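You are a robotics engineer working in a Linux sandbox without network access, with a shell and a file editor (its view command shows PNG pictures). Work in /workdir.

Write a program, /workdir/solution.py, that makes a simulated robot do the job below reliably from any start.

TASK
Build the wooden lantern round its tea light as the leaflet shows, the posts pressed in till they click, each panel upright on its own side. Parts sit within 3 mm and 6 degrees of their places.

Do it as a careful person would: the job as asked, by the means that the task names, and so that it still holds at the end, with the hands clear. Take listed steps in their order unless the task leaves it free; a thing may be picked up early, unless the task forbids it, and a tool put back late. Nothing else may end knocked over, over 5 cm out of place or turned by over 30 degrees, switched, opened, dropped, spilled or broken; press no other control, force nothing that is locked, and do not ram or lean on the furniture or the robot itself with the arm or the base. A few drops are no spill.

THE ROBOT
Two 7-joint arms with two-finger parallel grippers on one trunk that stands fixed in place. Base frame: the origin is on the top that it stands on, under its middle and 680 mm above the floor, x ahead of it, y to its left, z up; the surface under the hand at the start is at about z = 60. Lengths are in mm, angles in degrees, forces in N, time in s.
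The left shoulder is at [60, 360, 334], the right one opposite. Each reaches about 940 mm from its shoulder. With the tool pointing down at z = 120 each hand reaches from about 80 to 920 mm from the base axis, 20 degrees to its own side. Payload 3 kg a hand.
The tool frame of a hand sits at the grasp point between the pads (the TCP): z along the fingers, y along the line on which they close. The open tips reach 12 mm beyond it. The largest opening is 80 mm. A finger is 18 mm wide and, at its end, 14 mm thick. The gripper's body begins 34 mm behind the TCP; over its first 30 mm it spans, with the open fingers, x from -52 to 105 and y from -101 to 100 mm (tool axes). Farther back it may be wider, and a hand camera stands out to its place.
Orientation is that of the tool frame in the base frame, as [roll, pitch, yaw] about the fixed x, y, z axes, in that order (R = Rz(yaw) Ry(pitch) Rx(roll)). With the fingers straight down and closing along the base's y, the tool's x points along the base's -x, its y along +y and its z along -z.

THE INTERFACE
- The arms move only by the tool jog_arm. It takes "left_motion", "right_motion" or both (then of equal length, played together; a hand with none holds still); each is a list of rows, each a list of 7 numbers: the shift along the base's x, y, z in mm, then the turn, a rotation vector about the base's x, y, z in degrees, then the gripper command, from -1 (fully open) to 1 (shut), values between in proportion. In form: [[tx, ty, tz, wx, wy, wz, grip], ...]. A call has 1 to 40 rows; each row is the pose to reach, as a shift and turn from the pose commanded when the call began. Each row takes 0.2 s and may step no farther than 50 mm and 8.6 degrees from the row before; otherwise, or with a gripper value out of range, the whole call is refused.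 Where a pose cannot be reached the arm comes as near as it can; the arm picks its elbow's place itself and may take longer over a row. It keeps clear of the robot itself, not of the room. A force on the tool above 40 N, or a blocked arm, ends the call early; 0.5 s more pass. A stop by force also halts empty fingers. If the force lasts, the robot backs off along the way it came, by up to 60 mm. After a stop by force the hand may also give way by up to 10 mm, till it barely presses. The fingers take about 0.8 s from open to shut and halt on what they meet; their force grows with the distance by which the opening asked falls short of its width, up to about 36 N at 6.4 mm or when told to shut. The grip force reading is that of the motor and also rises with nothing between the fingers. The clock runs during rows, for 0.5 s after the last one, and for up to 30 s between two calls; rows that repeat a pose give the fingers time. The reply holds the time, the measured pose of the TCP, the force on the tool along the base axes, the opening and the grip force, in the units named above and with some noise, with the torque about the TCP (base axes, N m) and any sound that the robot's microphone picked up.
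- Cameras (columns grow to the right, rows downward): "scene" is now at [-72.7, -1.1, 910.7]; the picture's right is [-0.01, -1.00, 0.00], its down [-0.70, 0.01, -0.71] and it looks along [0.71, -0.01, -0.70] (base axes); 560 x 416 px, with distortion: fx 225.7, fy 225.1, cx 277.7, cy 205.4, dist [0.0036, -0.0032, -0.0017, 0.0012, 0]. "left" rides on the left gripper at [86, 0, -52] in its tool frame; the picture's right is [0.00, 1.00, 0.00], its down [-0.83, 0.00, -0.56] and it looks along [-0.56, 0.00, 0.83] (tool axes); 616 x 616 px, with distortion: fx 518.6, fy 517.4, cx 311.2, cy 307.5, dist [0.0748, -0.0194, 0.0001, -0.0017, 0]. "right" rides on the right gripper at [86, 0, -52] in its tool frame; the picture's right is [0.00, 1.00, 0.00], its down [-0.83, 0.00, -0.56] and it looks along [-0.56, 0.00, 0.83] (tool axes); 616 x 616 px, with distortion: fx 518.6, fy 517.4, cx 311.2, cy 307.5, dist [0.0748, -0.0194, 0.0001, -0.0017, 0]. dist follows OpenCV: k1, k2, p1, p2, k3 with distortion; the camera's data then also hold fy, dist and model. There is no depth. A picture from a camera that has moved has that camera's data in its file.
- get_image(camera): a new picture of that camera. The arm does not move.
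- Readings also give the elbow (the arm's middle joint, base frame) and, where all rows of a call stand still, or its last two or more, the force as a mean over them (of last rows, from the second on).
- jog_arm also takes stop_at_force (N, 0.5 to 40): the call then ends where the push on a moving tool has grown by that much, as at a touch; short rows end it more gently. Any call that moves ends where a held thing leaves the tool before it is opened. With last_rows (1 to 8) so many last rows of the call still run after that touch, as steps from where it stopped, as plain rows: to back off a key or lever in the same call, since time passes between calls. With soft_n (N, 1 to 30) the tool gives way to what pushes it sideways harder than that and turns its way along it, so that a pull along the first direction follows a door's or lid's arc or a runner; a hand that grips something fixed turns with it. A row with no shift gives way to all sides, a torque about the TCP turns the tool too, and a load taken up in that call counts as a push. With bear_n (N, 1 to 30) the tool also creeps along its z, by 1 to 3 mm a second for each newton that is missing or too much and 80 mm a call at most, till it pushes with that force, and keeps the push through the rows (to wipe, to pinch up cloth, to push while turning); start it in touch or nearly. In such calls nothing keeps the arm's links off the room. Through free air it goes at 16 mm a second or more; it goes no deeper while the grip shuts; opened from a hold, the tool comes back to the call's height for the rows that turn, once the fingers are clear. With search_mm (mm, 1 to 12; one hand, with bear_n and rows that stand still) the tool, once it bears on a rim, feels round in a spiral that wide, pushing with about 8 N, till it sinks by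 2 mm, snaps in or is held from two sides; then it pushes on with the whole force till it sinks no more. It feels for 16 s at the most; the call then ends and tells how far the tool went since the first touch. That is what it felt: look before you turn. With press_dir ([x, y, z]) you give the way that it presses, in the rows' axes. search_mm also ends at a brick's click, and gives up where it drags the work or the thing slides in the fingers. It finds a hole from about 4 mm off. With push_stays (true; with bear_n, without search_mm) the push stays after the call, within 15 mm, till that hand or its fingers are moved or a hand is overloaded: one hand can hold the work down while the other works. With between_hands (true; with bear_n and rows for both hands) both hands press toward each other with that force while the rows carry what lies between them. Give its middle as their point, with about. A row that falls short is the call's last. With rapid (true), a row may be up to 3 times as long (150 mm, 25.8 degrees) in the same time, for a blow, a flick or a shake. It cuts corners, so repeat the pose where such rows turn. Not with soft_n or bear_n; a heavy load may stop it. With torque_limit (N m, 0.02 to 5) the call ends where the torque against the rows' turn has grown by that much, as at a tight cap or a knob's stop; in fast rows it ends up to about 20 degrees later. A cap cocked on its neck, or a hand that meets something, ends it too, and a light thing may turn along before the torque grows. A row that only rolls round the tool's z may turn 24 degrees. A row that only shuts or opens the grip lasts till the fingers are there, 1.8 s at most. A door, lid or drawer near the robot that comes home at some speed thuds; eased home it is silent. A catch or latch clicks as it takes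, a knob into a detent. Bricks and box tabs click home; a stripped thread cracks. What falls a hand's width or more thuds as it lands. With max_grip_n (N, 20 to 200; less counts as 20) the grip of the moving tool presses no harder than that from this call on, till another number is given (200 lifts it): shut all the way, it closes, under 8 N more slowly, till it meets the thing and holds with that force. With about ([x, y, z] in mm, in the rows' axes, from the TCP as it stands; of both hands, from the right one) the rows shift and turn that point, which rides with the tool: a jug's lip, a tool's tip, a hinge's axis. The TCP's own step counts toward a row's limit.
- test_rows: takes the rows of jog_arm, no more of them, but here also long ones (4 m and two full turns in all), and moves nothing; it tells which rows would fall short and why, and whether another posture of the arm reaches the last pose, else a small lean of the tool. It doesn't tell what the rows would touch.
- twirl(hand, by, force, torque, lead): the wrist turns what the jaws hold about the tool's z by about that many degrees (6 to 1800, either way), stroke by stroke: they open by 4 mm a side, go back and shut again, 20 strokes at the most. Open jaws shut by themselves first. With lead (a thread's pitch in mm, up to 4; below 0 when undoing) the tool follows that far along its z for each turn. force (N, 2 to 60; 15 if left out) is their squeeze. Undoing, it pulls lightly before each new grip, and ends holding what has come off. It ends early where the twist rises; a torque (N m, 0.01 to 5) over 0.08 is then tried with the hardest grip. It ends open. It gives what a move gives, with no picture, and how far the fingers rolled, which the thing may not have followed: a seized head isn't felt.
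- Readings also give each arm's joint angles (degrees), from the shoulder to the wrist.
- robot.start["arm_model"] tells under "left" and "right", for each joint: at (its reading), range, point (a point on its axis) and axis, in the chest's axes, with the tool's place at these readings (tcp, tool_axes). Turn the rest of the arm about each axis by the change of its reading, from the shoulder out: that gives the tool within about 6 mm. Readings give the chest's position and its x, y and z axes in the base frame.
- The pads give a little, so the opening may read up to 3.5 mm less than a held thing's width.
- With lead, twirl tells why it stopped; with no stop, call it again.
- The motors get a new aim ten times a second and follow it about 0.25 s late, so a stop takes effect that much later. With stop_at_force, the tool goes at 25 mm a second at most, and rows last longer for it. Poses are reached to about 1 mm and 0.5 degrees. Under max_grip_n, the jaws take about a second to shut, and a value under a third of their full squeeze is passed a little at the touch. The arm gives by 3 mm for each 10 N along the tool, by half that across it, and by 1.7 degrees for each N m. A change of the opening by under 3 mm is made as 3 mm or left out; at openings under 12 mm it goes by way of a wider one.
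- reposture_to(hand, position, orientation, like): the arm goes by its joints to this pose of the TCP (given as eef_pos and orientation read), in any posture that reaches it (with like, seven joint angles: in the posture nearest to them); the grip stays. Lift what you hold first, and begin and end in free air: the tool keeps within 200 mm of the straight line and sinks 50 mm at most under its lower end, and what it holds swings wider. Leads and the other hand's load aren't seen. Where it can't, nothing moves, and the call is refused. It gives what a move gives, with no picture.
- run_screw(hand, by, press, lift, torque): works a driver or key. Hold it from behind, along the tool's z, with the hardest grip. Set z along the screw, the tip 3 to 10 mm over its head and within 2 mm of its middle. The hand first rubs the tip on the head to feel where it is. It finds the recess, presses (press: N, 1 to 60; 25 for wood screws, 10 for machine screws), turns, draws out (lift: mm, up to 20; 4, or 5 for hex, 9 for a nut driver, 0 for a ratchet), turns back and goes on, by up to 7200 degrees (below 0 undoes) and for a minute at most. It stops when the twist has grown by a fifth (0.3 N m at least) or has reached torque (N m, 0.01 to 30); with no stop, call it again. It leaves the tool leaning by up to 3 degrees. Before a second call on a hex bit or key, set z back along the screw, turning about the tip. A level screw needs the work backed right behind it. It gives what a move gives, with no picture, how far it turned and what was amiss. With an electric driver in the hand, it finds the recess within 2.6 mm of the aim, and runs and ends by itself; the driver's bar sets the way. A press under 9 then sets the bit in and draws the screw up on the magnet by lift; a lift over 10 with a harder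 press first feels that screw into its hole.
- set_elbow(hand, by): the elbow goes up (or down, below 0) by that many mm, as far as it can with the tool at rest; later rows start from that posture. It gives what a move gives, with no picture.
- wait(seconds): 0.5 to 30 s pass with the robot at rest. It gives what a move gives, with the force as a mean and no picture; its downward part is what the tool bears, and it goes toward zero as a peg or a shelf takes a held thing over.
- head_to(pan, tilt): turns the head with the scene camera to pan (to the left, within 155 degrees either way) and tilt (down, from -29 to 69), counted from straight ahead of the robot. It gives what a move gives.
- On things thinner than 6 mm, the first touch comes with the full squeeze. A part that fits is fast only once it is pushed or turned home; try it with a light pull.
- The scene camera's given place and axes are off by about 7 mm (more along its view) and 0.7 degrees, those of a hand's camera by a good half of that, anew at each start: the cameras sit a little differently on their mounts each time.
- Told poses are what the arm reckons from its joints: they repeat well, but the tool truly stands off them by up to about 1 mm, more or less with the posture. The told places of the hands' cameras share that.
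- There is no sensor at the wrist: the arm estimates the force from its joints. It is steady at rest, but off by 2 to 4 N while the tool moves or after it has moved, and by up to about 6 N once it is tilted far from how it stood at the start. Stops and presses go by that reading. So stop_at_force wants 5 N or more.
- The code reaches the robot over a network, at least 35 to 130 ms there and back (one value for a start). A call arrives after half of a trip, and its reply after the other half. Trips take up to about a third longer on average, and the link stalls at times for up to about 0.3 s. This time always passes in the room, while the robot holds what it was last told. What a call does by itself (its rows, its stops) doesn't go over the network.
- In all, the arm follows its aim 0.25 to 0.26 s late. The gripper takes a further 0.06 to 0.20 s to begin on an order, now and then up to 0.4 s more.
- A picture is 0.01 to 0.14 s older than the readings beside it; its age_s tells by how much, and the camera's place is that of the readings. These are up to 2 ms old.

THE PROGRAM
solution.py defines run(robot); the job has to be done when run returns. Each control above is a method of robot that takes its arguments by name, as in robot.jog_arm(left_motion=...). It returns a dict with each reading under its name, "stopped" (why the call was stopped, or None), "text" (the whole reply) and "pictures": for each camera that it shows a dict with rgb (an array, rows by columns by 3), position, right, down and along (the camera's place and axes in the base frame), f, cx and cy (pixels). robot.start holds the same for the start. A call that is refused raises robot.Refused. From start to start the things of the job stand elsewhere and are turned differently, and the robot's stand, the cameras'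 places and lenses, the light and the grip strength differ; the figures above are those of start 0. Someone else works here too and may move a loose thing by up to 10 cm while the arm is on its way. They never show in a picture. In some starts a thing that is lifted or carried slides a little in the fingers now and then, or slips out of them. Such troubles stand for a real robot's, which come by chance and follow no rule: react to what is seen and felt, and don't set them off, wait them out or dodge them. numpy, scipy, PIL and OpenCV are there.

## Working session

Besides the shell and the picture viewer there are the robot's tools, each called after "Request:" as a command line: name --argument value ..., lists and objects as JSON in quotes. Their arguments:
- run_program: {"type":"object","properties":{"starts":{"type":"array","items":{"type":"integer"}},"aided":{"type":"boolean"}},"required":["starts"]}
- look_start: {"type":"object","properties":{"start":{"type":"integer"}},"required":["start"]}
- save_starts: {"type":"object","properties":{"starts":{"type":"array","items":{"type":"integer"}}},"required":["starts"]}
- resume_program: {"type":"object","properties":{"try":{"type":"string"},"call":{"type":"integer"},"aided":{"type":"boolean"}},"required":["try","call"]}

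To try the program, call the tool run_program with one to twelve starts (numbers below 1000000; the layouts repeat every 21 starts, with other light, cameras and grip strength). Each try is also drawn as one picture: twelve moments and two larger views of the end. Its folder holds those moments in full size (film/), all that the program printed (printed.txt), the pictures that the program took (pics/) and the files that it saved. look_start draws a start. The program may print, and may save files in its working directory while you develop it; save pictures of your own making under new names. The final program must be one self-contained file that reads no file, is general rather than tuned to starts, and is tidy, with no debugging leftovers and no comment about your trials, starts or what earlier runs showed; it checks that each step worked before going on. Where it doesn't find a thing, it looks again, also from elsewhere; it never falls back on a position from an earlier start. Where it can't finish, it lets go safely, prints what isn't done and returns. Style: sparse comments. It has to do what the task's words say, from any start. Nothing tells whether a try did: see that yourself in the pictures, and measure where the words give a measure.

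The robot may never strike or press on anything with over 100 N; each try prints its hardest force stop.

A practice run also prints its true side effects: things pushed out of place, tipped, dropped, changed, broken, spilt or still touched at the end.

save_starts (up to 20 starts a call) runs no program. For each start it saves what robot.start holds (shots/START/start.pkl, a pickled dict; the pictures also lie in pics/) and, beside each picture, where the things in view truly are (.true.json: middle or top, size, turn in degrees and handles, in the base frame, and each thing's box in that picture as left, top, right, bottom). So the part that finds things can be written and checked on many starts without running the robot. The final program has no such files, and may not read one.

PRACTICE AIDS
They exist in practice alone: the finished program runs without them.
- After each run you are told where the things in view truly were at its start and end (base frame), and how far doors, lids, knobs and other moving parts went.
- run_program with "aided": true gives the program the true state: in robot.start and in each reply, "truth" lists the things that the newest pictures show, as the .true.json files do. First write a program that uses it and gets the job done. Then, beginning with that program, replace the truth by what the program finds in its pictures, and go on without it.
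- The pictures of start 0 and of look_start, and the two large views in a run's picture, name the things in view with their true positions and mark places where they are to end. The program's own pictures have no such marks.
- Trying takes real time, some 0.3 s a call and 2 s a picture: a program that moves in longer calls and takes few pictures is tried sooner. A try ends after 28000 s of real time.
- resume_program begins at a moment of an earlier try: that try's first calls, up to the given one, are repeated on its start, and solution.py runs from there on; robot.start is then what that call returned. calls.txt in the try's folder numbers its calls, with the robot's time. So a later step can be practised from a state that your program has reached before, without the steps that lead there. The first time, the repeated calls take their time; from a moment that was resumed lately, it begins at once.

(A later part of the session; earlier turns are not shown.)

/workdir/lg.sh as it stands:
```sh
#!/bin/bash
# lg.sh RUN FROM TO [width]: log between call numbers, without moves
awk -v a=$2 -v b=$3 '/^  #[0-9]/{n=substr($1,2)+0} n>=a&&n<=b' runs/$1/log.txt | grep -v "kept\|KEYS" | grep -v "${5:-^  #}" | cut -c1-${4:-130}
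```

```bash
cd /workdir && cat src/e_world.py
```

```text
# ---------------------------------------------------------------- what is known of the table

AREA = (90, -480), (1020, 480)
FALL_AREA = (30, -620), (1050, 620)
WIDE_AREA = (250, -850), (850, 850)
HOLDER_FLOOR = {"post": 5.0, **{name: 4.0 for name in PANELS}}
KIT = ("leaflet", "leaflet", "post holder", "panel holder", "panel holder", "base", "roof", "tea light", *PANELS,
       *["post"] * 4)
LANDINGS = {  # height and tilt in which a round or flat part may come to rest
    "tea light": [(10, 0), (22, 0), (8, 25), (19, 90), (31, 90), (25, 134), (37, 134)],
    "roof": [(12, 0), (22, 0), (106, 0), (12, 12), (25, 25), (40, 43), (52, 62), (58, 78), (60, 102), (55, 120), (33, 149), (34, 180)],
}
FAIR, GOOD = 0.33, 0.6


def merit(views, thing, others):
    """How well a thing fits the pictures; the colour tests may mislead for one that leans."""
    share, count = match(views, thing, others)
    colour = max(colour_match(views, thing, others), ramp(share, 0.55, 0.72) * (lean_of(thing.T) > 30))
    overlap = sum(thing.holds(other.cloud, -1.5).sum() for other in others if thing.fallen and norm(other.at - thing.at) < 220)
    return share * colour * min(count / 25, 1) * ramp(overlap, 40, 24)


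def settle(views, thing, others, shift=6.0, angle=6.0):
    """Refines the place of a thing, which stays level unless it has fallen; gives how well it then fits the pictures."""
    before = thing.T
    if thing.fallen:
        for scale in 1, 0.4:
            snap(views, thing, others, free_twists(thing, scale * shift, scale * angle))
            fit(views, thing, others, [2, 2, 2, 2, 2, 2])
    else:
        snap(views, thing, others, flat_twists(shift, angle * (thing.shape.period > 0)))
        fit(views, thing, others, [4, 4, 0.4, 0.1, 0.1, 3])
    if not thing.shape.period:
        thing.T = thing.T @ pose(yaw=yaw_of(inv(thing.T) @ before))
    return merit(views, thing, others)


def end_for_end(thing):
    middle = thing.shape.middle
    return thing.T @ pose(middle, axes=turn(Y * 180)) @ pose(-middle)


class World:
    def __init__(self):
        self.z, self.things = 0.0, []

    def all(self, kind):
        return [thing for thing in self.things if thing.kind == kind and not thing.lost]

    def but(self, *left_out):
        return [thing for thing in self.things if thing not in left_out and not thing.lost]

    def put(self, thing, T):
        """Moves a thing, and with it the fallen parts that lie on it."""
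        for part in self.but(thing):
            over = np.abs(apply(inv(thing.T), part.middle)[:2]).max() < 58
            if part.fallen and not thing.fallen and over and part.cloud[:, 2].min() > self.z + 6:
                part.T = T @ inv(thing.T) @ part.T
        thing.T = T

    def find_table(self, views):
        ground, heights = Ground(views, *AREA, 5.0), np.arange(-90, 181, 15.0)
        scores = [sum(score for kind in ("base", "roof")
                      for score, _ in ground.search(SHAPES[kind], pose(Z * z), 90, 1)) for z in heights]
        self.z = heights[np.argmax(gaussian_filter1d(scores, 0.7))]

    def complete(self):
        leaflets = [thing for thing in self.all("leaflet") if abs(thing.at[1]) < AREA[1][1]]
        return leaflets and all(len(self.all(kind)) == KIT.count(kind) for kind in KIT if kind != "leaflet")

    def guesses(self, views, thing, reach):
        kind, shape = thing.kind, thing.shape
        low, high = WIDE_AREA if kind == "leaflet" else FALL_AREA if thing.fallen else AREA
        if reach:
            low, high = np.clip(np.clip(thing.middle[:2], low, high) + [[-reach], [reach]], *FALL_AREA)
        ground = Ground(views, low, high, 4.0 if kind == "leaflet" else 3.0, self.but(thing) if thing.fallen else ())
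        if kind == "post":
            found = [holder.T @ pose([*hole, HOLDER_FLOOR[kind]]) for holder in self.all("post holder") for hole in rectangle(30)]
        else:
            found = [T for _, T in ground.search(shape, pose(Z * (self.z + HOLDER_FLOOR.get(kind, 0))), shape.period, 5)]
        period = 90 if kind == "lantern" else shape.period or 1
        found = [T @ pose(yaw=period * round((yaw_of(thing.T) - yaw_of(T)) / period)) for T in found]
        if kind == "lantern":
            return [T @ pose(yaw=side) for T in found[:3] for side in (0, 90, -90, 180)]
        if thing.fallen and kind in LANDINGS:
            for z, tilt in LANDINGS[kind]:
                rest = pose(Z * (self.z + z), axes=turn(X * tilt))
                found += [T for _, T in ground.search(shape, rest, 360 if tilt else shape.period, 3)]
        elif thing.fallen:
            for T in fill_hue(views, kind, self.but(thing), np.r_[low, self.z - 3], np.r_[high, self.z + 135]):
                level_side = np.degrees(np.arctan2(T[2, 1], T[2, 0]))
                found += [T @ pose(yaw=level_side + roll) for roll in (0, 22, 45, 68)] if kind == "post" else [T]
        return found

    def candidates(self, views, thing, reach, least, also=()):
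        """The thing at each distinct place where it fits the pictures better than `least`, the best one first."""
        others, found, distinct = self.but(thing), [], []
        for n, T in enumerate([*also, *self.guesses(views, thing, reach)]):
            trial = Thing(thing.kind, T, thing.shape)
            trial.fallen = thing.fallen
            if not any(other.holds(trial.middle[None], [4, 4, 0]).any() or norm(other.middle - trial.middle) < 25
                       and other.kind == trial.kind for other in others):
                score = settle(views, trial, others)
                if 0.6 * FAIR < score < 0.8:
                    score = settle(views, trial, others)
                found.append((score - 0.02 * (n > 0), trial))
        for score, trial in sorted(found, key=lambda pair: -pair[0]):
            if score > least and all(norm(trial.middle - other.middle) > 25 for other in distinct):
                distinct.append(trial)
                note('   find', thing.kind, score, trial.middle, trial.T[:3, 2], yaw_of(trial.T))
        return distinct

    def find(self, views, thing, reach=None, least=FAIR, also=()):
        found = self.candidates(views, thing, reach, least, also)
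        if found:
            thing.T, thing.lost = found[0].T, False
        return bool(found)

    def refine_fallen(self, thing, close, far, last):
        """Fits a fallen part closely and tells its ends apart; one that still stands has hardly turned over."""
        others, views, results = self.but(thing), close + far, []
        self.find(views, thing, 70, also=[thing.T])
        settle(views, thing, others, 3, 3)
        for T in [thing.T, end_for_end(thing)] if thing.kind in HUES else [thing.T]:
            thing.T = T
            fit(views, thing, others, [1, 1, 1, 1, 1, 1])
            results.append((match(views, thing, others)[0] + 0.08 * thing.T[2, 2] * last[2, 2], thing.T))
        note('   ends', [r[0] for r in results], colour_match(views, thing, others), merit(close, thing, others), thing.middle)
        thing.T = max(results, key=lambda result: result[0])[1]
        thing.views, thing.lost = views, merit(close, thing, others) < 0.5
        thing.tumbled |= not thing.lost and lean_of(thing.T) > 30

    def review(self, views):
        """Follows the things in plain sight that fit the pictures clearly better somewhere else."""
        for thing in self.but():
            others, trial = self.but(thing), Thing(thing.kind, thing.T, thing.shape)
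            if not thing.fallen and len(thing.shape.edges) and match(views, trial, others)[1] > 0.2 * len(thing.shape.edges) + 20:
                score = settle(views, trial, others)
                note('   review', thing.kind, score, match(views, trial, others)[1], offset(thing.T, trial.T))
                if score < FAIR:
                    self.find(views, thing, 110, max(score + 0.25, 0.5))

    def track(self, views, thing, shift):
        """Refines the thing's place; makes sure from the newest picture that it has not been moved."""
        before, others = thing.T, self.but(thing)
        settle(views, thing, others, shift, shift)
        if thing.fallen:
            fit(views[-1:], thing, others, [0.3] * 6, reaches=(5, 3, 2, 1.5))
        share, count = match(views[-1:], thing, others)
        note('track', thing.kind, share, count, offset(before, thing.T), thing.at, yaw_of(thing.T))
        if count < 15 or share > GOOD:
            return
        if not thing.fallen and self.find(views[-1:], thing, 60, max(share + 0.15, FAIR)):
            thing.lost = norm(thing.at - before[:3, 3]) > 10
        else:
            thing.lost = share < FAIR
        if thing.lost:
            raise Trouble(f"the {thing.kind} is not where it was")
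```

```bash
cd /workdir && cat src/h_job.py
```

```text
# ---------------------------------------------------------------- the job

class Job:
    def __init__(self, robot):
        self.link, self.world = Link(robot), World()
        self.arms = left, right = [Arm(self.link, hand, self.world) for hand in HANDS]
        left.other, right.other = right, left
        self.lantern = self.planner = self.seat = None

    @property
    def carrier(self):
        return next((arm for arm in self.arms if arm.load), None)

    def overview(self, arm):
        """Pictures of the arm's half of the table from high above."""
        views = []
        arm.other.park()
        for x, y, z, pitch in (250, 170, 560, 30), (470, 170, 580, 34), (560, 170, 530, 10), (400, 560, 680, 20):
            R = DOWN @ turn(Y * pitch)
            arm.travel(arm.posture(pose([x, arm.side * y, z] - R @ CAMERA[:3, 3], axes=R)))
            views.append(arm.look())
        return views

    def survey(self):
        world, views = self.world, []
        for arm in self.arms:
            arm.squeeze = -0.5
        self.link.call("jog_arm", **{arm.hand + "_motion": [[0, 0, (480 - arm.tool[2, 3]) * k / 10, 0, 0, 0, arm.squeeze]
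                                                            for k in range(1, 11)] for arm in self.arms})
        for arm in self.arms:
            views += self.overview(arm)
            align_on_fingers(views[-4:])
        world.find_table(views)
        for attempt in range(4):
            world.things = [Thing(kind, pose()) for kind in KIT]
            for thing in world.things:
                thing.lost = True
                world.find(views, thing)
            world.z += calibrate(views, world.but())
            note('table', world.z, [a.mount for a in self.arms])
            if attempt and world.complete():
                break
            found = [thing.at for thing in world.but() if thing.kind != "leaflet"] or [[500, 0, world.z]]
            for arm in self.arms[::-1]:
                for _ in range(2):
                    point = np.mean(found, 0) * [1, 0, 0] + [0, arm.side * (60 + 70 * attempt), world.z + 20]
                    views.append(arm.look_at(point, 400, [view for view in views if view.mount is arm.mount][3:]))
            world.z += calibrate(views, world.but())
        world.things = [thing for thing in world.things if not thing.lost or thing.kind in STEPS]
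        note('\n'.join(f'{t.kind} {t.at} {yaw_of(t.T):.0f} {t.lost}' for t in world.things))
        keep('survey', views, world.things)
        if not world.all("base"):
            raise Trouble("the base was not found")
        self.lantern = world.all("base")[0]
        self.planner = Planner(world, self.arms, self.lantern)

    def views_of(self, points, distance):
        """Pictures from several sides, by the hand that holds a part or else by the one that is better placed."""
        points, views = np.clip(points, [*AREA[0], -999], [880, AREA[1][1], 999]), []
        arm = self.carrier or min(self.arms, key=lambda arm: arm.viewpoint(points.mean(0), distance, ())[0])
        for point in points:
            if np.isfinite(arm.viewpoint(point, distance, views)[0]):
                views.append(arm.look_at(point, distance, views))
        return views

    def look_for(self, thing, reach):
        world, last = self.world, thing.T
        if reach:
            views = self.views_of([*thing.middle[:2], world.z + 20] + level(circle(reach - 130, n=4), 0), 380)
        else:
            views = [view for arm in self.arms for view in self.overview(arm)]
        if not views:
            return
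        world.review(views)
        for other in world.things:
            if other.lost and not other.fallen:
                world.find(views, other, reach)
        keep('round', views, world.but())
        if thing.lost and thing.kind in SEATS:
            thing.fallen, likely = True, [last, *self.planner.seat_poses(thing.kind)]
            for trial in world.candidates(views, thing, reach, 0.8 * FAIR, likely)[:3]:
                thing.T, thing.lost = trial.T, False
                world.refine_fallen(thing, self.views_of([thing.middle] * 3, 230), views, last)
                keep('close', thing.views, [thing], world.but())
                if not thing.lost:
                    return
            thing.T = last

    def look_round(self):
        """Looks for what is no longer where it was, first near its last place and then all over the table."""
        for thing in sorted(self.world.things, key=lambda thing: thing is not self.lantern):
            for reach in (130, 260, None) if thing.kind in (self.lantern.kind, self.planner.todo[0]) else ():
                if thing.lost:
                    self.look_for(thing, reach)
            if thing.lost and thing.kind in (self.lantern.kind, self.planner.todo[0]):
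                self.planner.setbacks += 4
                raise Trouble(f"the {thing.kind} was not found")

    def grasp(self, plan, part_of=None):
        arm, thing, grip, target = plan.arm, plan.thing, plan.grip, part_of or plan.thing
        within, views = inv(target.T) @ thing.T, list(target.views)
        arm.open(grip.opening)
        arm.travel(plan.q)
        for back, shift in (STANDOFF, 6), (60, 2), (28, 1.5):
            arm.go(target.T @ within @ grip.pose @ pose(-Z * back))
            views.append(arm.look())
            keep('pick', views[-1:], [target], self.world.things)
            self.world.track(views, target, shift)
        thing.T = target.T @ within
        arm.go(thing.T @ grip.pose @ pose(-Z * 4))
        arm.go(thing.T @ grip.pose, 0.6, 1.5)
        arm.shut()
        if abs(arm.width - grip.width) > 2.5:
            target.lost = target is not arm.other.load
            raise Trouble(f"the {thing.kind} is not between the fingers")

    def take(self, plan):
        """Grips a part; the jaws centre it and square it up."""
        arm, thing, nominal = plan.arm, plan.thing, inv(plan.grip.pose)
        self.grasp(plan)
        error = offset(nominal, inv(arm.tool) @ thing.T) * [1, 0, 1, 0, 1, 0]
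        arm.load, arm.grip, arm.hold = thing, nudged(nominal, error), arm.width
        self.seat, thing.views = plan.seat, []

    def pick(self, plan):
        note('=== plan', plan.thing.kind, plan.cost, plan.arm.hand, plan.seat, plan.q, plan.grip.pose[:3, 3], plan.grip.pose[:3, 2], plan.grip.width, 'RESCUE' * plan.thing.fallen)
        plan.arm.other.park()
        self.take(plan)
        if plan.thing.fallen:
            self.draw_clear(plan.arm)
        else:
            plan.thing.origin = plan.thing.T
        plan.arm.move(Z * 50, step=12)
        plan.arm.rise()

    def draw_clear(self, arm):
        """Lifts a part off the lantern; if the lantern comes along, sets it down again and rocks the part loose."""
        thing, lantern = arm.load, self.lantern
        if cdist(thing.cloud, lantern.cloud).min() > 20:
            return
        for rock in (0,) if thing.kind == "post" else (6, -12, 18, -24, 0):
            arm.move(Z * 24, step=4)
            views, others = [arm.look()], self.world.but(lantern)
            resting, raised = (Thing(lantern.kind, shifted(lantern.T, Z * z), lantern.shape) for z in (0, 20))
            raised.fallen = True
            stays, follows = settle(views, resting, others, 10), settle(views, raised, others, 8)
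            keep('draw', views, [resting, raised], others)
            note('draw clear', stays, follows, offset(lantern.T, raised.T))
            if follows < max(stays + 0.1, 0.48) or raised.at[2] < self.world.z + 8:
                return
            arm.move(-Z * 24, step=4, stop_at_force=6)
            arm.move(spin=rock * arm.tool[:3, 1], about=(thing.at - arm.tool[:3, 3]).tolist(), stop_at_force=10)
        arm.let_go()
        thing.lost = thing.fallen = True
        raise Trouble(f"the {thing.kind} is stuck in the lantern")

    def hand_over(self, giver):
        thing, (offer, plan) = giver.load, self.planner.plan_hand_over(giver)
        note('=== hand over', plan.cost, plan.arm.hand, plan.grip.pose[:3, 3], plan.grip.pose[:3, 2], plan.q, offer)
        giver.other.park()
        giver.travel(offer)
        self.check_grip(giver, giver.look())
        hand = Thing("hand", giver.tool, giver.shape)
        self.world.things.append(hand)
        thing.fallen = True
        try:
            self.take(plan)
        finally:
            self.world.things.remove(hand)
            thing.lost &= not self.carrier
        giver.let_go()
        giver.withdraw(70)
        giver.park()

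    def slide(self, thing, plan):
        arm, way = plan.arm, offset(thing.T, plan.seat)
        note('=== slide', thing.kind, arm.hand, plan.cost, way, plan.grip.pose[:3, 2], plan.thing.at)
        arm.other.park()
        self.grasp(plan, thing)
        grip = inv(arm.tool) @ thing.T
        if plan.grip.width:
            arm.move(way[:3], way[3:], step=8, about=(thing.at - arm.tool[:3, 3]).tolist(), stop_at_force=15)
        else:
            arm.move(-Z * 7, step=2)
            arm.move(way[:3], step=5, bear_n=8, press_dir=[0, 0, -1])
            arm.move(Z * 10)
        self.world.put(thing, nudged(thing.T, offset(thing.T, arm.tool @ grip) * [1, 1, 0, 0, 0, 1]))
        if plan.grip.width:
            arm.let_go()
        arm.rise()
        arm.open(38)
        for other in self.world.things:
            other.lost |= other is thing or other.fallen
        self.look_round()

    def check_grip(self, arm, view):
        """Finds how the part sits in the fingers, and whether it has slid."""
        load, axes = arm.load, arm.tool[:3, :3]
        others, slid = self.world.but(load), Thing(load.kind, load.T)
        firm = [0.4, 0.2, 0.3, 0.15, 0.2, 3 if load.kind == "roof" else 0.15]
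        if load.kind == "roof":
            snap([view], load, others, flat_twists(1.5, 5))
        fit([view], load, others, firm, axes, (6, 4, 3, 2, 1.5, 1.2), slid.T)
        for scale in 1, 0.35:
            x, z, pitch = (lattice(*[np.linspace(-scale, scale, 15)] * 3) * [7, 14, 12]).T[..., None]
            spin = pitch * axes[:, 1]
            shift = x * axes[:, 0] + z * axes[:, 2] + np.cross(np.radians(spin), slid.at - arm.tool[:3, 3])
            snap([view], slid, others, np.c_[shift, spin])
        fit([view], slid, others, [1.5, 0.2, 1.5, 0.15, 1.5, firm[5]], axes)
        note('load', offset(arm.grip, inv(arm.tool) @ load.T), match([view], load, others), 'or', offset(arm.grip, inv(arm.tool) @ slid.T), match([view], slid, others))
        (share, count), (slid_share, slid_count) = match([view], load, others), match([view], slid, others)
        more_edges = load.kind == "post" and slid_share * slid_count > 1.1 * share * count
        if slid_share > 0.5 and (slid_share > share + 0.12 or more_edges):
            load.T = slid.T
        arm.grip = inv(arm.tool) @ load.T

    def choose_seat(self, arm):
        """The seat, the part's turning in it and the posture above it, or nothing if none suits the grip."""
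        kind, held = arm.load.kind, held_by(arm)
        indices = self.planner.next_seats() if self.seat is None else [self.seat]
        if slant(held.pose) > 64:
            return None
        cost, q = self.planner.place_costs(arm, kind, [self.lantern.T @ SEATS[kind][k] for k in indices], [held])
        cost = self.planner.varied(cost + np.abs(q - arm.q).max(3) / 400)
        _, s, t = argmin(cost)
        return (SEATS[kind][indices[s]] @ turnings(kind)[t], q[0, s, t]) if np.isfinite(cost.min()) else None

    def place(self, arm, seat, q):
        thing, lantern, entry = arm.load, self.lantern, HANDLING[arm.load.kind].entry
        arm.travel(q)
        for height, shift in (hover_height(thing.kind), 6), (entry + 16, 2), (entry + 3, 1), (entry + 3, 0):
            arm.go(shifted(lantern.T @ seat @ inv(arm.grip), Z * height), 0.45 if shift < 2 else 1.5)
            if arm.width < arm.hold - 0.5 and not self.planner.setbacks:
                raise Blocked(f"the {thing.kind} has slid in the fingers")
            if shift:
                view = arm.look()
                keep('place', [view], [lantern, thing], self.world.things)
                self.world.track([view], lantern, shift)
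                self.check_grip(arm, view)
        self.fit_in(arm, seat)

    def fit_in(self, arm, seat):
        thing, lantern, clicks = arm.load, self.lantern, self.link.clicks
        note('before', offset(thing.T, lantern.T @ seat))
        try:
            home = self.insert(arm, (lantern.T @ seat)[2, 3])
        finally:
            thing.clicked = self.link.clicks > clicks
        note('seated', home, thing.at[2] - (lantern.T @ seat)[2, 3], arm.force, thing.clicked)
        if arm.force[2] > 3.5:
            arm.move(Z * (arm.force[2] - 1) / 2.5)
        if not home and not thing.clicked:
            raise Blocked(f"the {thing.kind} did not go into its seat")
        arm.let_go()
        thing.T, thing.fallen = lantern.T @ seat, True
        if thing.kind == "post" and not thing.clicked:
            self.press_on_top(arm, thing)
        arm.move(Z * 60)
        self.confirm(arm, thing, seat)

    def insert(self, arm, seat_level):
        """Feels the part into its seat and pushes it down, up to a click; gives whether it got down."""
        thing, entry, lag, clicks = arm.load, HANDLING[arm.load.kind].entry, 0, self.link.clicks

        def height():
            return thing.at[2] - seat_level

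        def silent():
            return self.link.clicks == clicks

        for _ in range(4):
            lag -= arm.move(-2 * Z)[2]
            if lag > 2:
                break
        note('entry', lag, height(), arm.force)
        if lag > 2 and height() > 2 and silent():
            arm.move(rest=2, bear_n=10, search_mm=4, press_dir=[0, 0, -1])
            note('searched', height(), arm.force)
            if height() > entry - 2:
                return False
        if height() > 8 and silent():
            arm.move(-Z * (height() - 3), step=5, stop_at_force=12)
            if height() > 25:
                return False
        if silent():
            arm.move(-Z * min(height() + 1.5, 8), step=1.5)
        while thing.kind == "post" and silent() and arm.force[2] < 34 and height() > -4 and not self.link.reply["stopped"]:
            arm.move(-3 * Z, step=1.5)
            note('push', height(), arm.force)
        return height() < (4 if thing.kind == "post" else 2)

    def press_on_top(self, arm, post):
        """Presses till the post clicks; one that tumbled and stays silent under the hardest push stands on its head."""
        clicks = self.link.clicks
        arm.move(Z * 45)
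        arm.shut()
        top = apply(post.T, Z * POST_LENGTH)
        arm.go(pose(top + 8 * Z - 12 * arm.tool[:3, 2], axes=arm.tool[:3, :3]))
        arm.move(-Z * 16, step=2)
        for _ in range(7):
            if self.link.clicks > clicks or self.link.reply["stopped"]:
                break
            arm.move(-Z * 4, step=2)
        note('top press', arm.force, self.link.clicks - clicks)
        silent = self.link.clicks == clicks and bool(self.link.reply["stopped"])
        post.clicked = self.link.clicks > clicks or silent and not post.tumbled
        arm.move(Z * 25)
        arm.open(32)
        if silent and post.tumbled:
            post.T = end_for_end(post)
            raise Trouble("the post did not click")

    def confirm(self, arm, thing, seat):
        """Looks till the pictures show the part where it was let go."""
        world, lantern, views = self.world, self.lantern, [arm.look()]
        while True:
            thing.T = lantern.T @ seat
            settle(views, lantern, world.but(lantern), 4, 4)
            thing.T = lantern.T @ seat
            fit(views, thing, world.but(), [1, 1, 0.3, 0.3, 0.3, 0.5])
            share, count = match(views, thing, world.but())
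            note('confirm', thing.kind, share, count, offset(lantern.T @ seat, thing.T), match(views, lantern, world.but(lantern)))
            keep('after', views[-1:], [lantern, thing], [])
            if share > GOOD and count > 15 or len(views) > 2:
                break
            views.append(arm.look_at(thing.middle, 260, views))
        thing.lost = share < 0.45
        if thing.lost or not self.count_in(thing):
            thing.lost = True
            raise Trouble(f"the {thing.kind} does not show in its seat")

    def seat_of(self, thing, slack=1.0):
        """Which of the open seats a part sits in."""
        for index in self.planner.open_seats(thing.kind):
            T = inv(self.lantern.T @ SEATS[thing.kind][index]) @ thing.T
            errors = norm(T[:2, 3]), T[2, 3], lean_of(T), wrap(yaw_of(T), thing.shape.period or 1)
            if (np.abs(errors) < slack * np.array([2.8, 2, 3, 4])).all():
                return index
        return None

    def count_in(self, thing):
        """Makes the part one with the lantern if it is home."""
        kind, lantern, index = thing.kind, self.lantern, self.seat_of(thing)
        if index is None or kind == "post" and not thing.clicked:
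            return False
        self.world.things.remove(thing)
        lantern.kind, lantern.shape = "lantern", lantern.shape.joined(thing.shape, SEATS[kind][index], kind != "tea light")
        self.planner.fitted.append((kind, index))
        return True

    def put_back(self, arm):
        """Sets the part down where it came from, or else on a free piece of the table."""
        thing, lying = arm.load, pose(axes=DOWN) @ arm.grip
        lying = shifted(lying, -Z * apply(lying, thing.shape.cloud)[:, 2].min() - apply(lying, thing.shape.middle) * [1, 1, 0])
        spots = [thing.origin] + [pose(spot, yaw) @ lying for spot in self.planner.free_spots(thing) for yaw in range(0, 360, 60)]
        cost, q = self.planner.place_costs(arm, thing.kind, spots, [held_by(arm)])
        cost[:, 1:] += 20
        _, s, t = argmin(cost)
        if np.isfinite(cost.min()):
            arm.travel(q[0, s, t])
            arm.go(shifted(spots[s] @ turnings(thing.kind)[t] @ inv(arm.grip), Z * 25))
        for _ in range(3):
            arm.move(-Z * min(thing.cloud[:, 2].min() - self.world.z, 160), step=4, stop_at_force=6)
            if self.link.reply["stopped"]:
                break
        arm.let_go()
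        thing.lost, thing.fallen = True, s > 0 or not np.isfinite(cost.min())
        arm.rise()

    def press_home(self, post, index):
        """Finishes a post that stands in a socket; pulling it could lift the base."""
        plan = self.planner.plan_moving(post, [post], [post.T])
        if not plan:
            raise Trouble("the post in its socket cannot be reached")
        plan.arm.other.park()
        self.take(plan)
        seat = SEATS["post"][index]
        self.fit_in(plan.arm, seat @ pose(yaw=90 * round(yaw_of(inv(self.lantern.T) @ post.T) / 90)))

    def recover(self, thing):
        """Does the next thing that a fallen part needs; gives False if there is no way."""
        index = self.seat_of(thing, 2.5)
        if self.count_in(thing):
            pass
        elif thing.kind == "post" and index is not None:
            self.press_home(thing, index)
        elif plan := self.planner.plan_rescue(thing):
            self.pick(plan)
        elif way := self.planner.plan_room(thing):
            self.slide(*way)
        else:
            return False
        return True

    def fetch(self):
        planner, kind = self.planner, self.planner.todo[0]
        if any(self.recover(thing) for thing in self.world.all(kind) if thing.fallen):
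            return
        plan = planner.plan_fetch()
        new_stage = not planner.setbacks and len(planner.fitted) in (1, 5)
        if (not plan or plan.cost > 8 + planner.setbacks or new_stage and self.awkward()) and (slide := planner.plan_slide()):
            self.slide(self.lantern, slide)
            plan = planner.plan_fetch()
        plan = plan or cheapest(map(planner.plan_rescue, self.world.all(kind)))
        if not plan:
            raise Trouble(f"neither arm can fit the {kind}")
        self.pick(plan)

    def deliver(self):
        try:
            for _ in range(3):
                if way := self.choose_seat(self.carrier):
                    return self.place(self.carrier, *way)
                self.hand_over(self.carrier)
            raise Blocked("the part cannot be brought to its seat")
        except Blocked:
            self.back_off()
            self.put_back(self.carrier)
            raise

    def awkward(self):
        outlook = self.planner.outlook([self.lantern.T]).min()
        note('outlook', outlook)
        return outlook > 2 * len(self.planner.todo)

    def back_off(self):
        for thing in self.world.things:
            thing.lost |= thing.fallen and not self.carrier
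        for arm in sorted(self.arms, key=lambda arm: bool(arm.load)):
            if arm.load:
                self.draw_clear(arm)
            elif arm.squeeze > 0.9:
                arm.let_go()
            if not arm.load and arm.surroundings().from_boxes(arm.tool[None], arm.boxes()).min() < 30:
                arm.withdraw()
            arm.rise()

    def advance(self):
        self.look_round()
        if not self.carrier:
            self.fetch()
        if self.carrier:
            self.deliver()

    def build(self):
        if not any(attempt(self.survey) for _ in range(2)):
            return
        planner = self.planner
        while planner.todo and planner.setbacks < 14:
            todo = planner.todo
            if not attempt(self.advance):
                any(attempt(self.back_off) for _ in range(2))
            planner.setbacks = planner.setbacks + 1 if planner.todo == todo else 0

    def finish(self):
        attempt(self.back_off)
        if self.carrier:
            attempt(self.put_back, self.carrier)
        for arm in self.arms:
            attempt(arm.park)
        todo = self.planner.todo if self.planner else STEPS
        print("Not done: " + ", ".join(todo) + "." if todo else "The lantern is built.")


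def attempt(step, *arguments):
    """Gives whether the step went through; odd pictures may also upset the sums."""
    try:
        step(*arguments)
    except (Trouble, ValueError, LookupError, ArithmeticError, cv2.error) as trouble:
        note('!!! TROUBLE', trouble, '' if isinstance(trouble, Trouble) else traceback.format_exc())
        print(f"Setback: {trouble}.")
        return False
    return True


def run(robot):
    job = Job(robot)
    job.build()
    job.finish()
```

```bash
cd /workdir && ./lg.sh 024_start30 795 945 200 | cut -c1-190 | head -150
```

```text
track roof 0.89 170 [ 0.17  0.83  0.69 -0.06 -0.03  0.05] [ 196.56 -224.83    0.1 ] -8.80
track roof 0.79 171 [-0.16  0.04  0.01 -0.01 -0.02 -0.  ] [ 196.4  -224.79    0.12] -8.81
track roof 0.67 161 [ 0.07 -0.12 -0.07  0.01  0.1  -0.06] [ 196.47 -224.91    0.05] -8.87
      TRUE lantern roof 196 -225 66 81 0
      TRUE lantern roof 196 -225 189 81 0
      TRUE lantern roof 243 -32 202 0 0
      TRUE panel holder 406 194 11 -92 0
      TRUE lantern roof 242 -32 162 0 0
track lantern 0.46 212 [ 0.15  0.65 -0.43 -0.16 -0.08 -1.06] [242.51 -31.63  -0.39] -1.23
   find lantern 0.77 [212.5   15.49  53.8 ] [0. 0. 1.] -1.03
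!!! TROUBLE the lantern is not where it was 
      TRUE lantern roof 242 -32 188 0 0
      TRUE lantern roof 237 -26 301 3 29
      TRUE lantern roof 360 80 256 117 25
      TRUE lantern roof 360 79 256 117 25
      TRUE lantern roof 214 125 283 -145 36
      TRUE lantern roof 214 -95 284 -92 37
      TRUE lantern roof 214 -94 283 -93 37
   review post holder 0.02 336 [ 0.48  0.06  0.04 -0.04 -0.04 -0.06]
   review panel holder 0.08 119 [ 1.23  0.2  -0.02  0.   -0.01 -0.53]
   review roof 0.11 148 [ 0.7  -0.15 -0.1   0.04  0.02 -0.34]
      TRUE lantern roof 360 46 303 -52 46
      TRUE lantern roof 360 209 256 117 25
      TRUE lantern roof 201 -49 274 31 12
      TRUE lantern roof 202 -49 274 31 12
      TRUE lantern roof 213 -5 284 -144 37
      TRUE lantern roof 213 -5 283 -144 37
   review post holder 0.00 275 [-0.8  -0.75  0.31 -0.    0.   -0.06]
   review panel holder 0.05 93 [ 0.81 -0.    0.   -0.   -0.    0.63]
   review panel holder 0.07 162 [ 0.9   7.2  -0.21 -0.01 -0.05 -0.41]
   review roof 0.33 156 [ 0.33  0.1   0.16  0.02 -0.06  0.11]
      TRUE lantern roof 294 170 467 -113 42
      TRUE lantern roof 294 170 466 -113 42
      TRUE lantern roof 508 170 483 -112 46
      TRUE lantern roof 633 170 457 -118 22
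      TRUE lantern roof 460 559 595 -116 32
      TRUE lantern roof 412 607 473 -119 12
      TRUE leaflet 544 600 133 -90 0
      TRUE lantern roof 412 607 473 -120 12
   review leaflet 0.05 77 [ 6.7  -0.37  0.01  0.    0.01 -2.05]
   review leaflet 0.73 191 [-0.09 -0.08  0.34 -0.1  -0.06 -0.01]
   review post holder 0.16 448 [ 0.05 -0.66  0.69 -0.01 -0.04 -0.12]
   review panel holder 0.84 468 [-0.65  0.27  0.88 -0.02 -0.01  0.22]
   review panel holder 0.06 561 [ 0.11 -0.37  0.26 -0.03  0.01 -0.42]
   review roof 0.00 164 [ 3.65 -1.78 -0.04 -0.01 -0.01  6.95]
!!! TROUBLE the lantern was not found 
      TRUE lantern roof 465 267 380 -119 28
      TRUE lantern roof 248 16 303 -112 46
      TRUE lantern roof 249 16 303 -112 46
      TRUE lantern roof 308 144 256 148 25
      TRUE lantern roof 341 -81 256 57 25
      TRUE lantern roof 342 -80 256 57 25
      TRUE lantern roof 212 -113 274 -29 12
      TRUE lantern roof 212 -113 275 -29 12
   review post holder 0.02 393 [ 0.45 -0.28  0.12 -0.02 -0.01  0.01]
   review panel holder 0.68 73 [ 1.27  0.39  0.28 -0.02  0.01 -0.47]
   review roof 0.32 116 [-0.    0.26 -0.26  0.01  0.05  0.06]
      TRUE lantern roof 385 -8 301 33 29
      TRUE lantern roof 308 274 256 147 25
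      TRUE lantern roof 186 -10 287 -62 51
      TRUE lantern roof 159 -20 283 -114 36
   review post holder 0.00 309 [ 0.03  0.4   0.22 -0.    0.   -0.28]
   review panel holder 0.01 210 [ 0.8   0.87  0.03  0.    0.   -0.33]
   review roof 0.06 204 [ 0.17 -0.19 -0.4   0.04  0.    0.06]
      TRUE lantern roof 295 170 467 -113 42
      TRUE lantern roof 295 170 466 -113 42
      TRUE lantern roof 508 170 483 -112 46
      TRUE lantern roof 634 170 457 -118 22
      TRUE lantern roof 459 560 595 -116 32
      TRUE lantern roof 460 560 595 -116 32
      TRUE lantern roof 412 607 473 -120 12
      TRUE leaflet 544 600 133 -90 0
      TRUE lantern roof 412 606 473 -120 12
      TRUE lantern roof 412 607 473 -120 12
   review leaflet 0.06 78 [-0.59  1.42 -0.01 -0.01 -0.01  0.08]
   review leaflet 0.70 192 [ 0.03  0.29  0.2  -0.08 -0.08 -0.04]
   review post holder 0.16 452 [ 0.39 -0.38  0.95 -0.02 -0.01  0.14]
   review panel holder 0.87 468 [-0.7   0.49  1.39  0.02  0.06  0.12]
   review panel holder 0.06 565 [ 0.89  0.02  0.39 -0.04  0.   -0.55]
   review roof 0.00 160 [ 2.68 -2.55  0.12  0.02 -0.   -4.97]
!!! TROUBLE the lantern was not found 
      TRUE lantern roof 466 267 379 -120 28
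      TRUE lantern roof 248 16 302 -112 46
      TRUE panel holder 435 -265 11 -90 0
      TRUE lantern roof 249 16 302 -112 46
      TRUE lantern roof 308 144 255 147 25
      TRUE lantern roof 308 144 256 147 25
      TRUE lantern roof 341 -80 256 57 25
      TRUE lantern roof 213 -113 274 -29 12
   review post holder 0.02 392 [ 0.15  0.25  0.18  0.01 -0.01 -0.06]
   review panel holder 0.67 73 [ 0.98  1.3  -0.32 -0.02  0.   -0.43]
   review roof 0.38 116 [-0.29  0.31  0.43  0.07 -0.08  0.03]
      TRUE lantern roof 384 -9 301 33 29
      TRUE lantern roof 385 -9 301 33 29
      TRUE lantern roof 308 274 255 147 25
      TRUE lantern roof 186 -10 288 -63 51
      TRUE lantern roof 159 -19 283 -114 36
   review post holder 0.00 310 [ 0.77  0.57 -0.17  0.   -0.    1.91]
   review panel holder 0.01 203 [ 1.31  1.3   0.03 -0.    0.   -0.15]
   review roof 0.06 202 [ 0.23 -0.25 -0.5   0.01 -0.03 -0.01]
      TRUE lantern roof 295 170 467 -113 42
      TRUE lantern roof 295 170 466 -113 42
      TRUE lantern roof 508 170 484 -112 46
```

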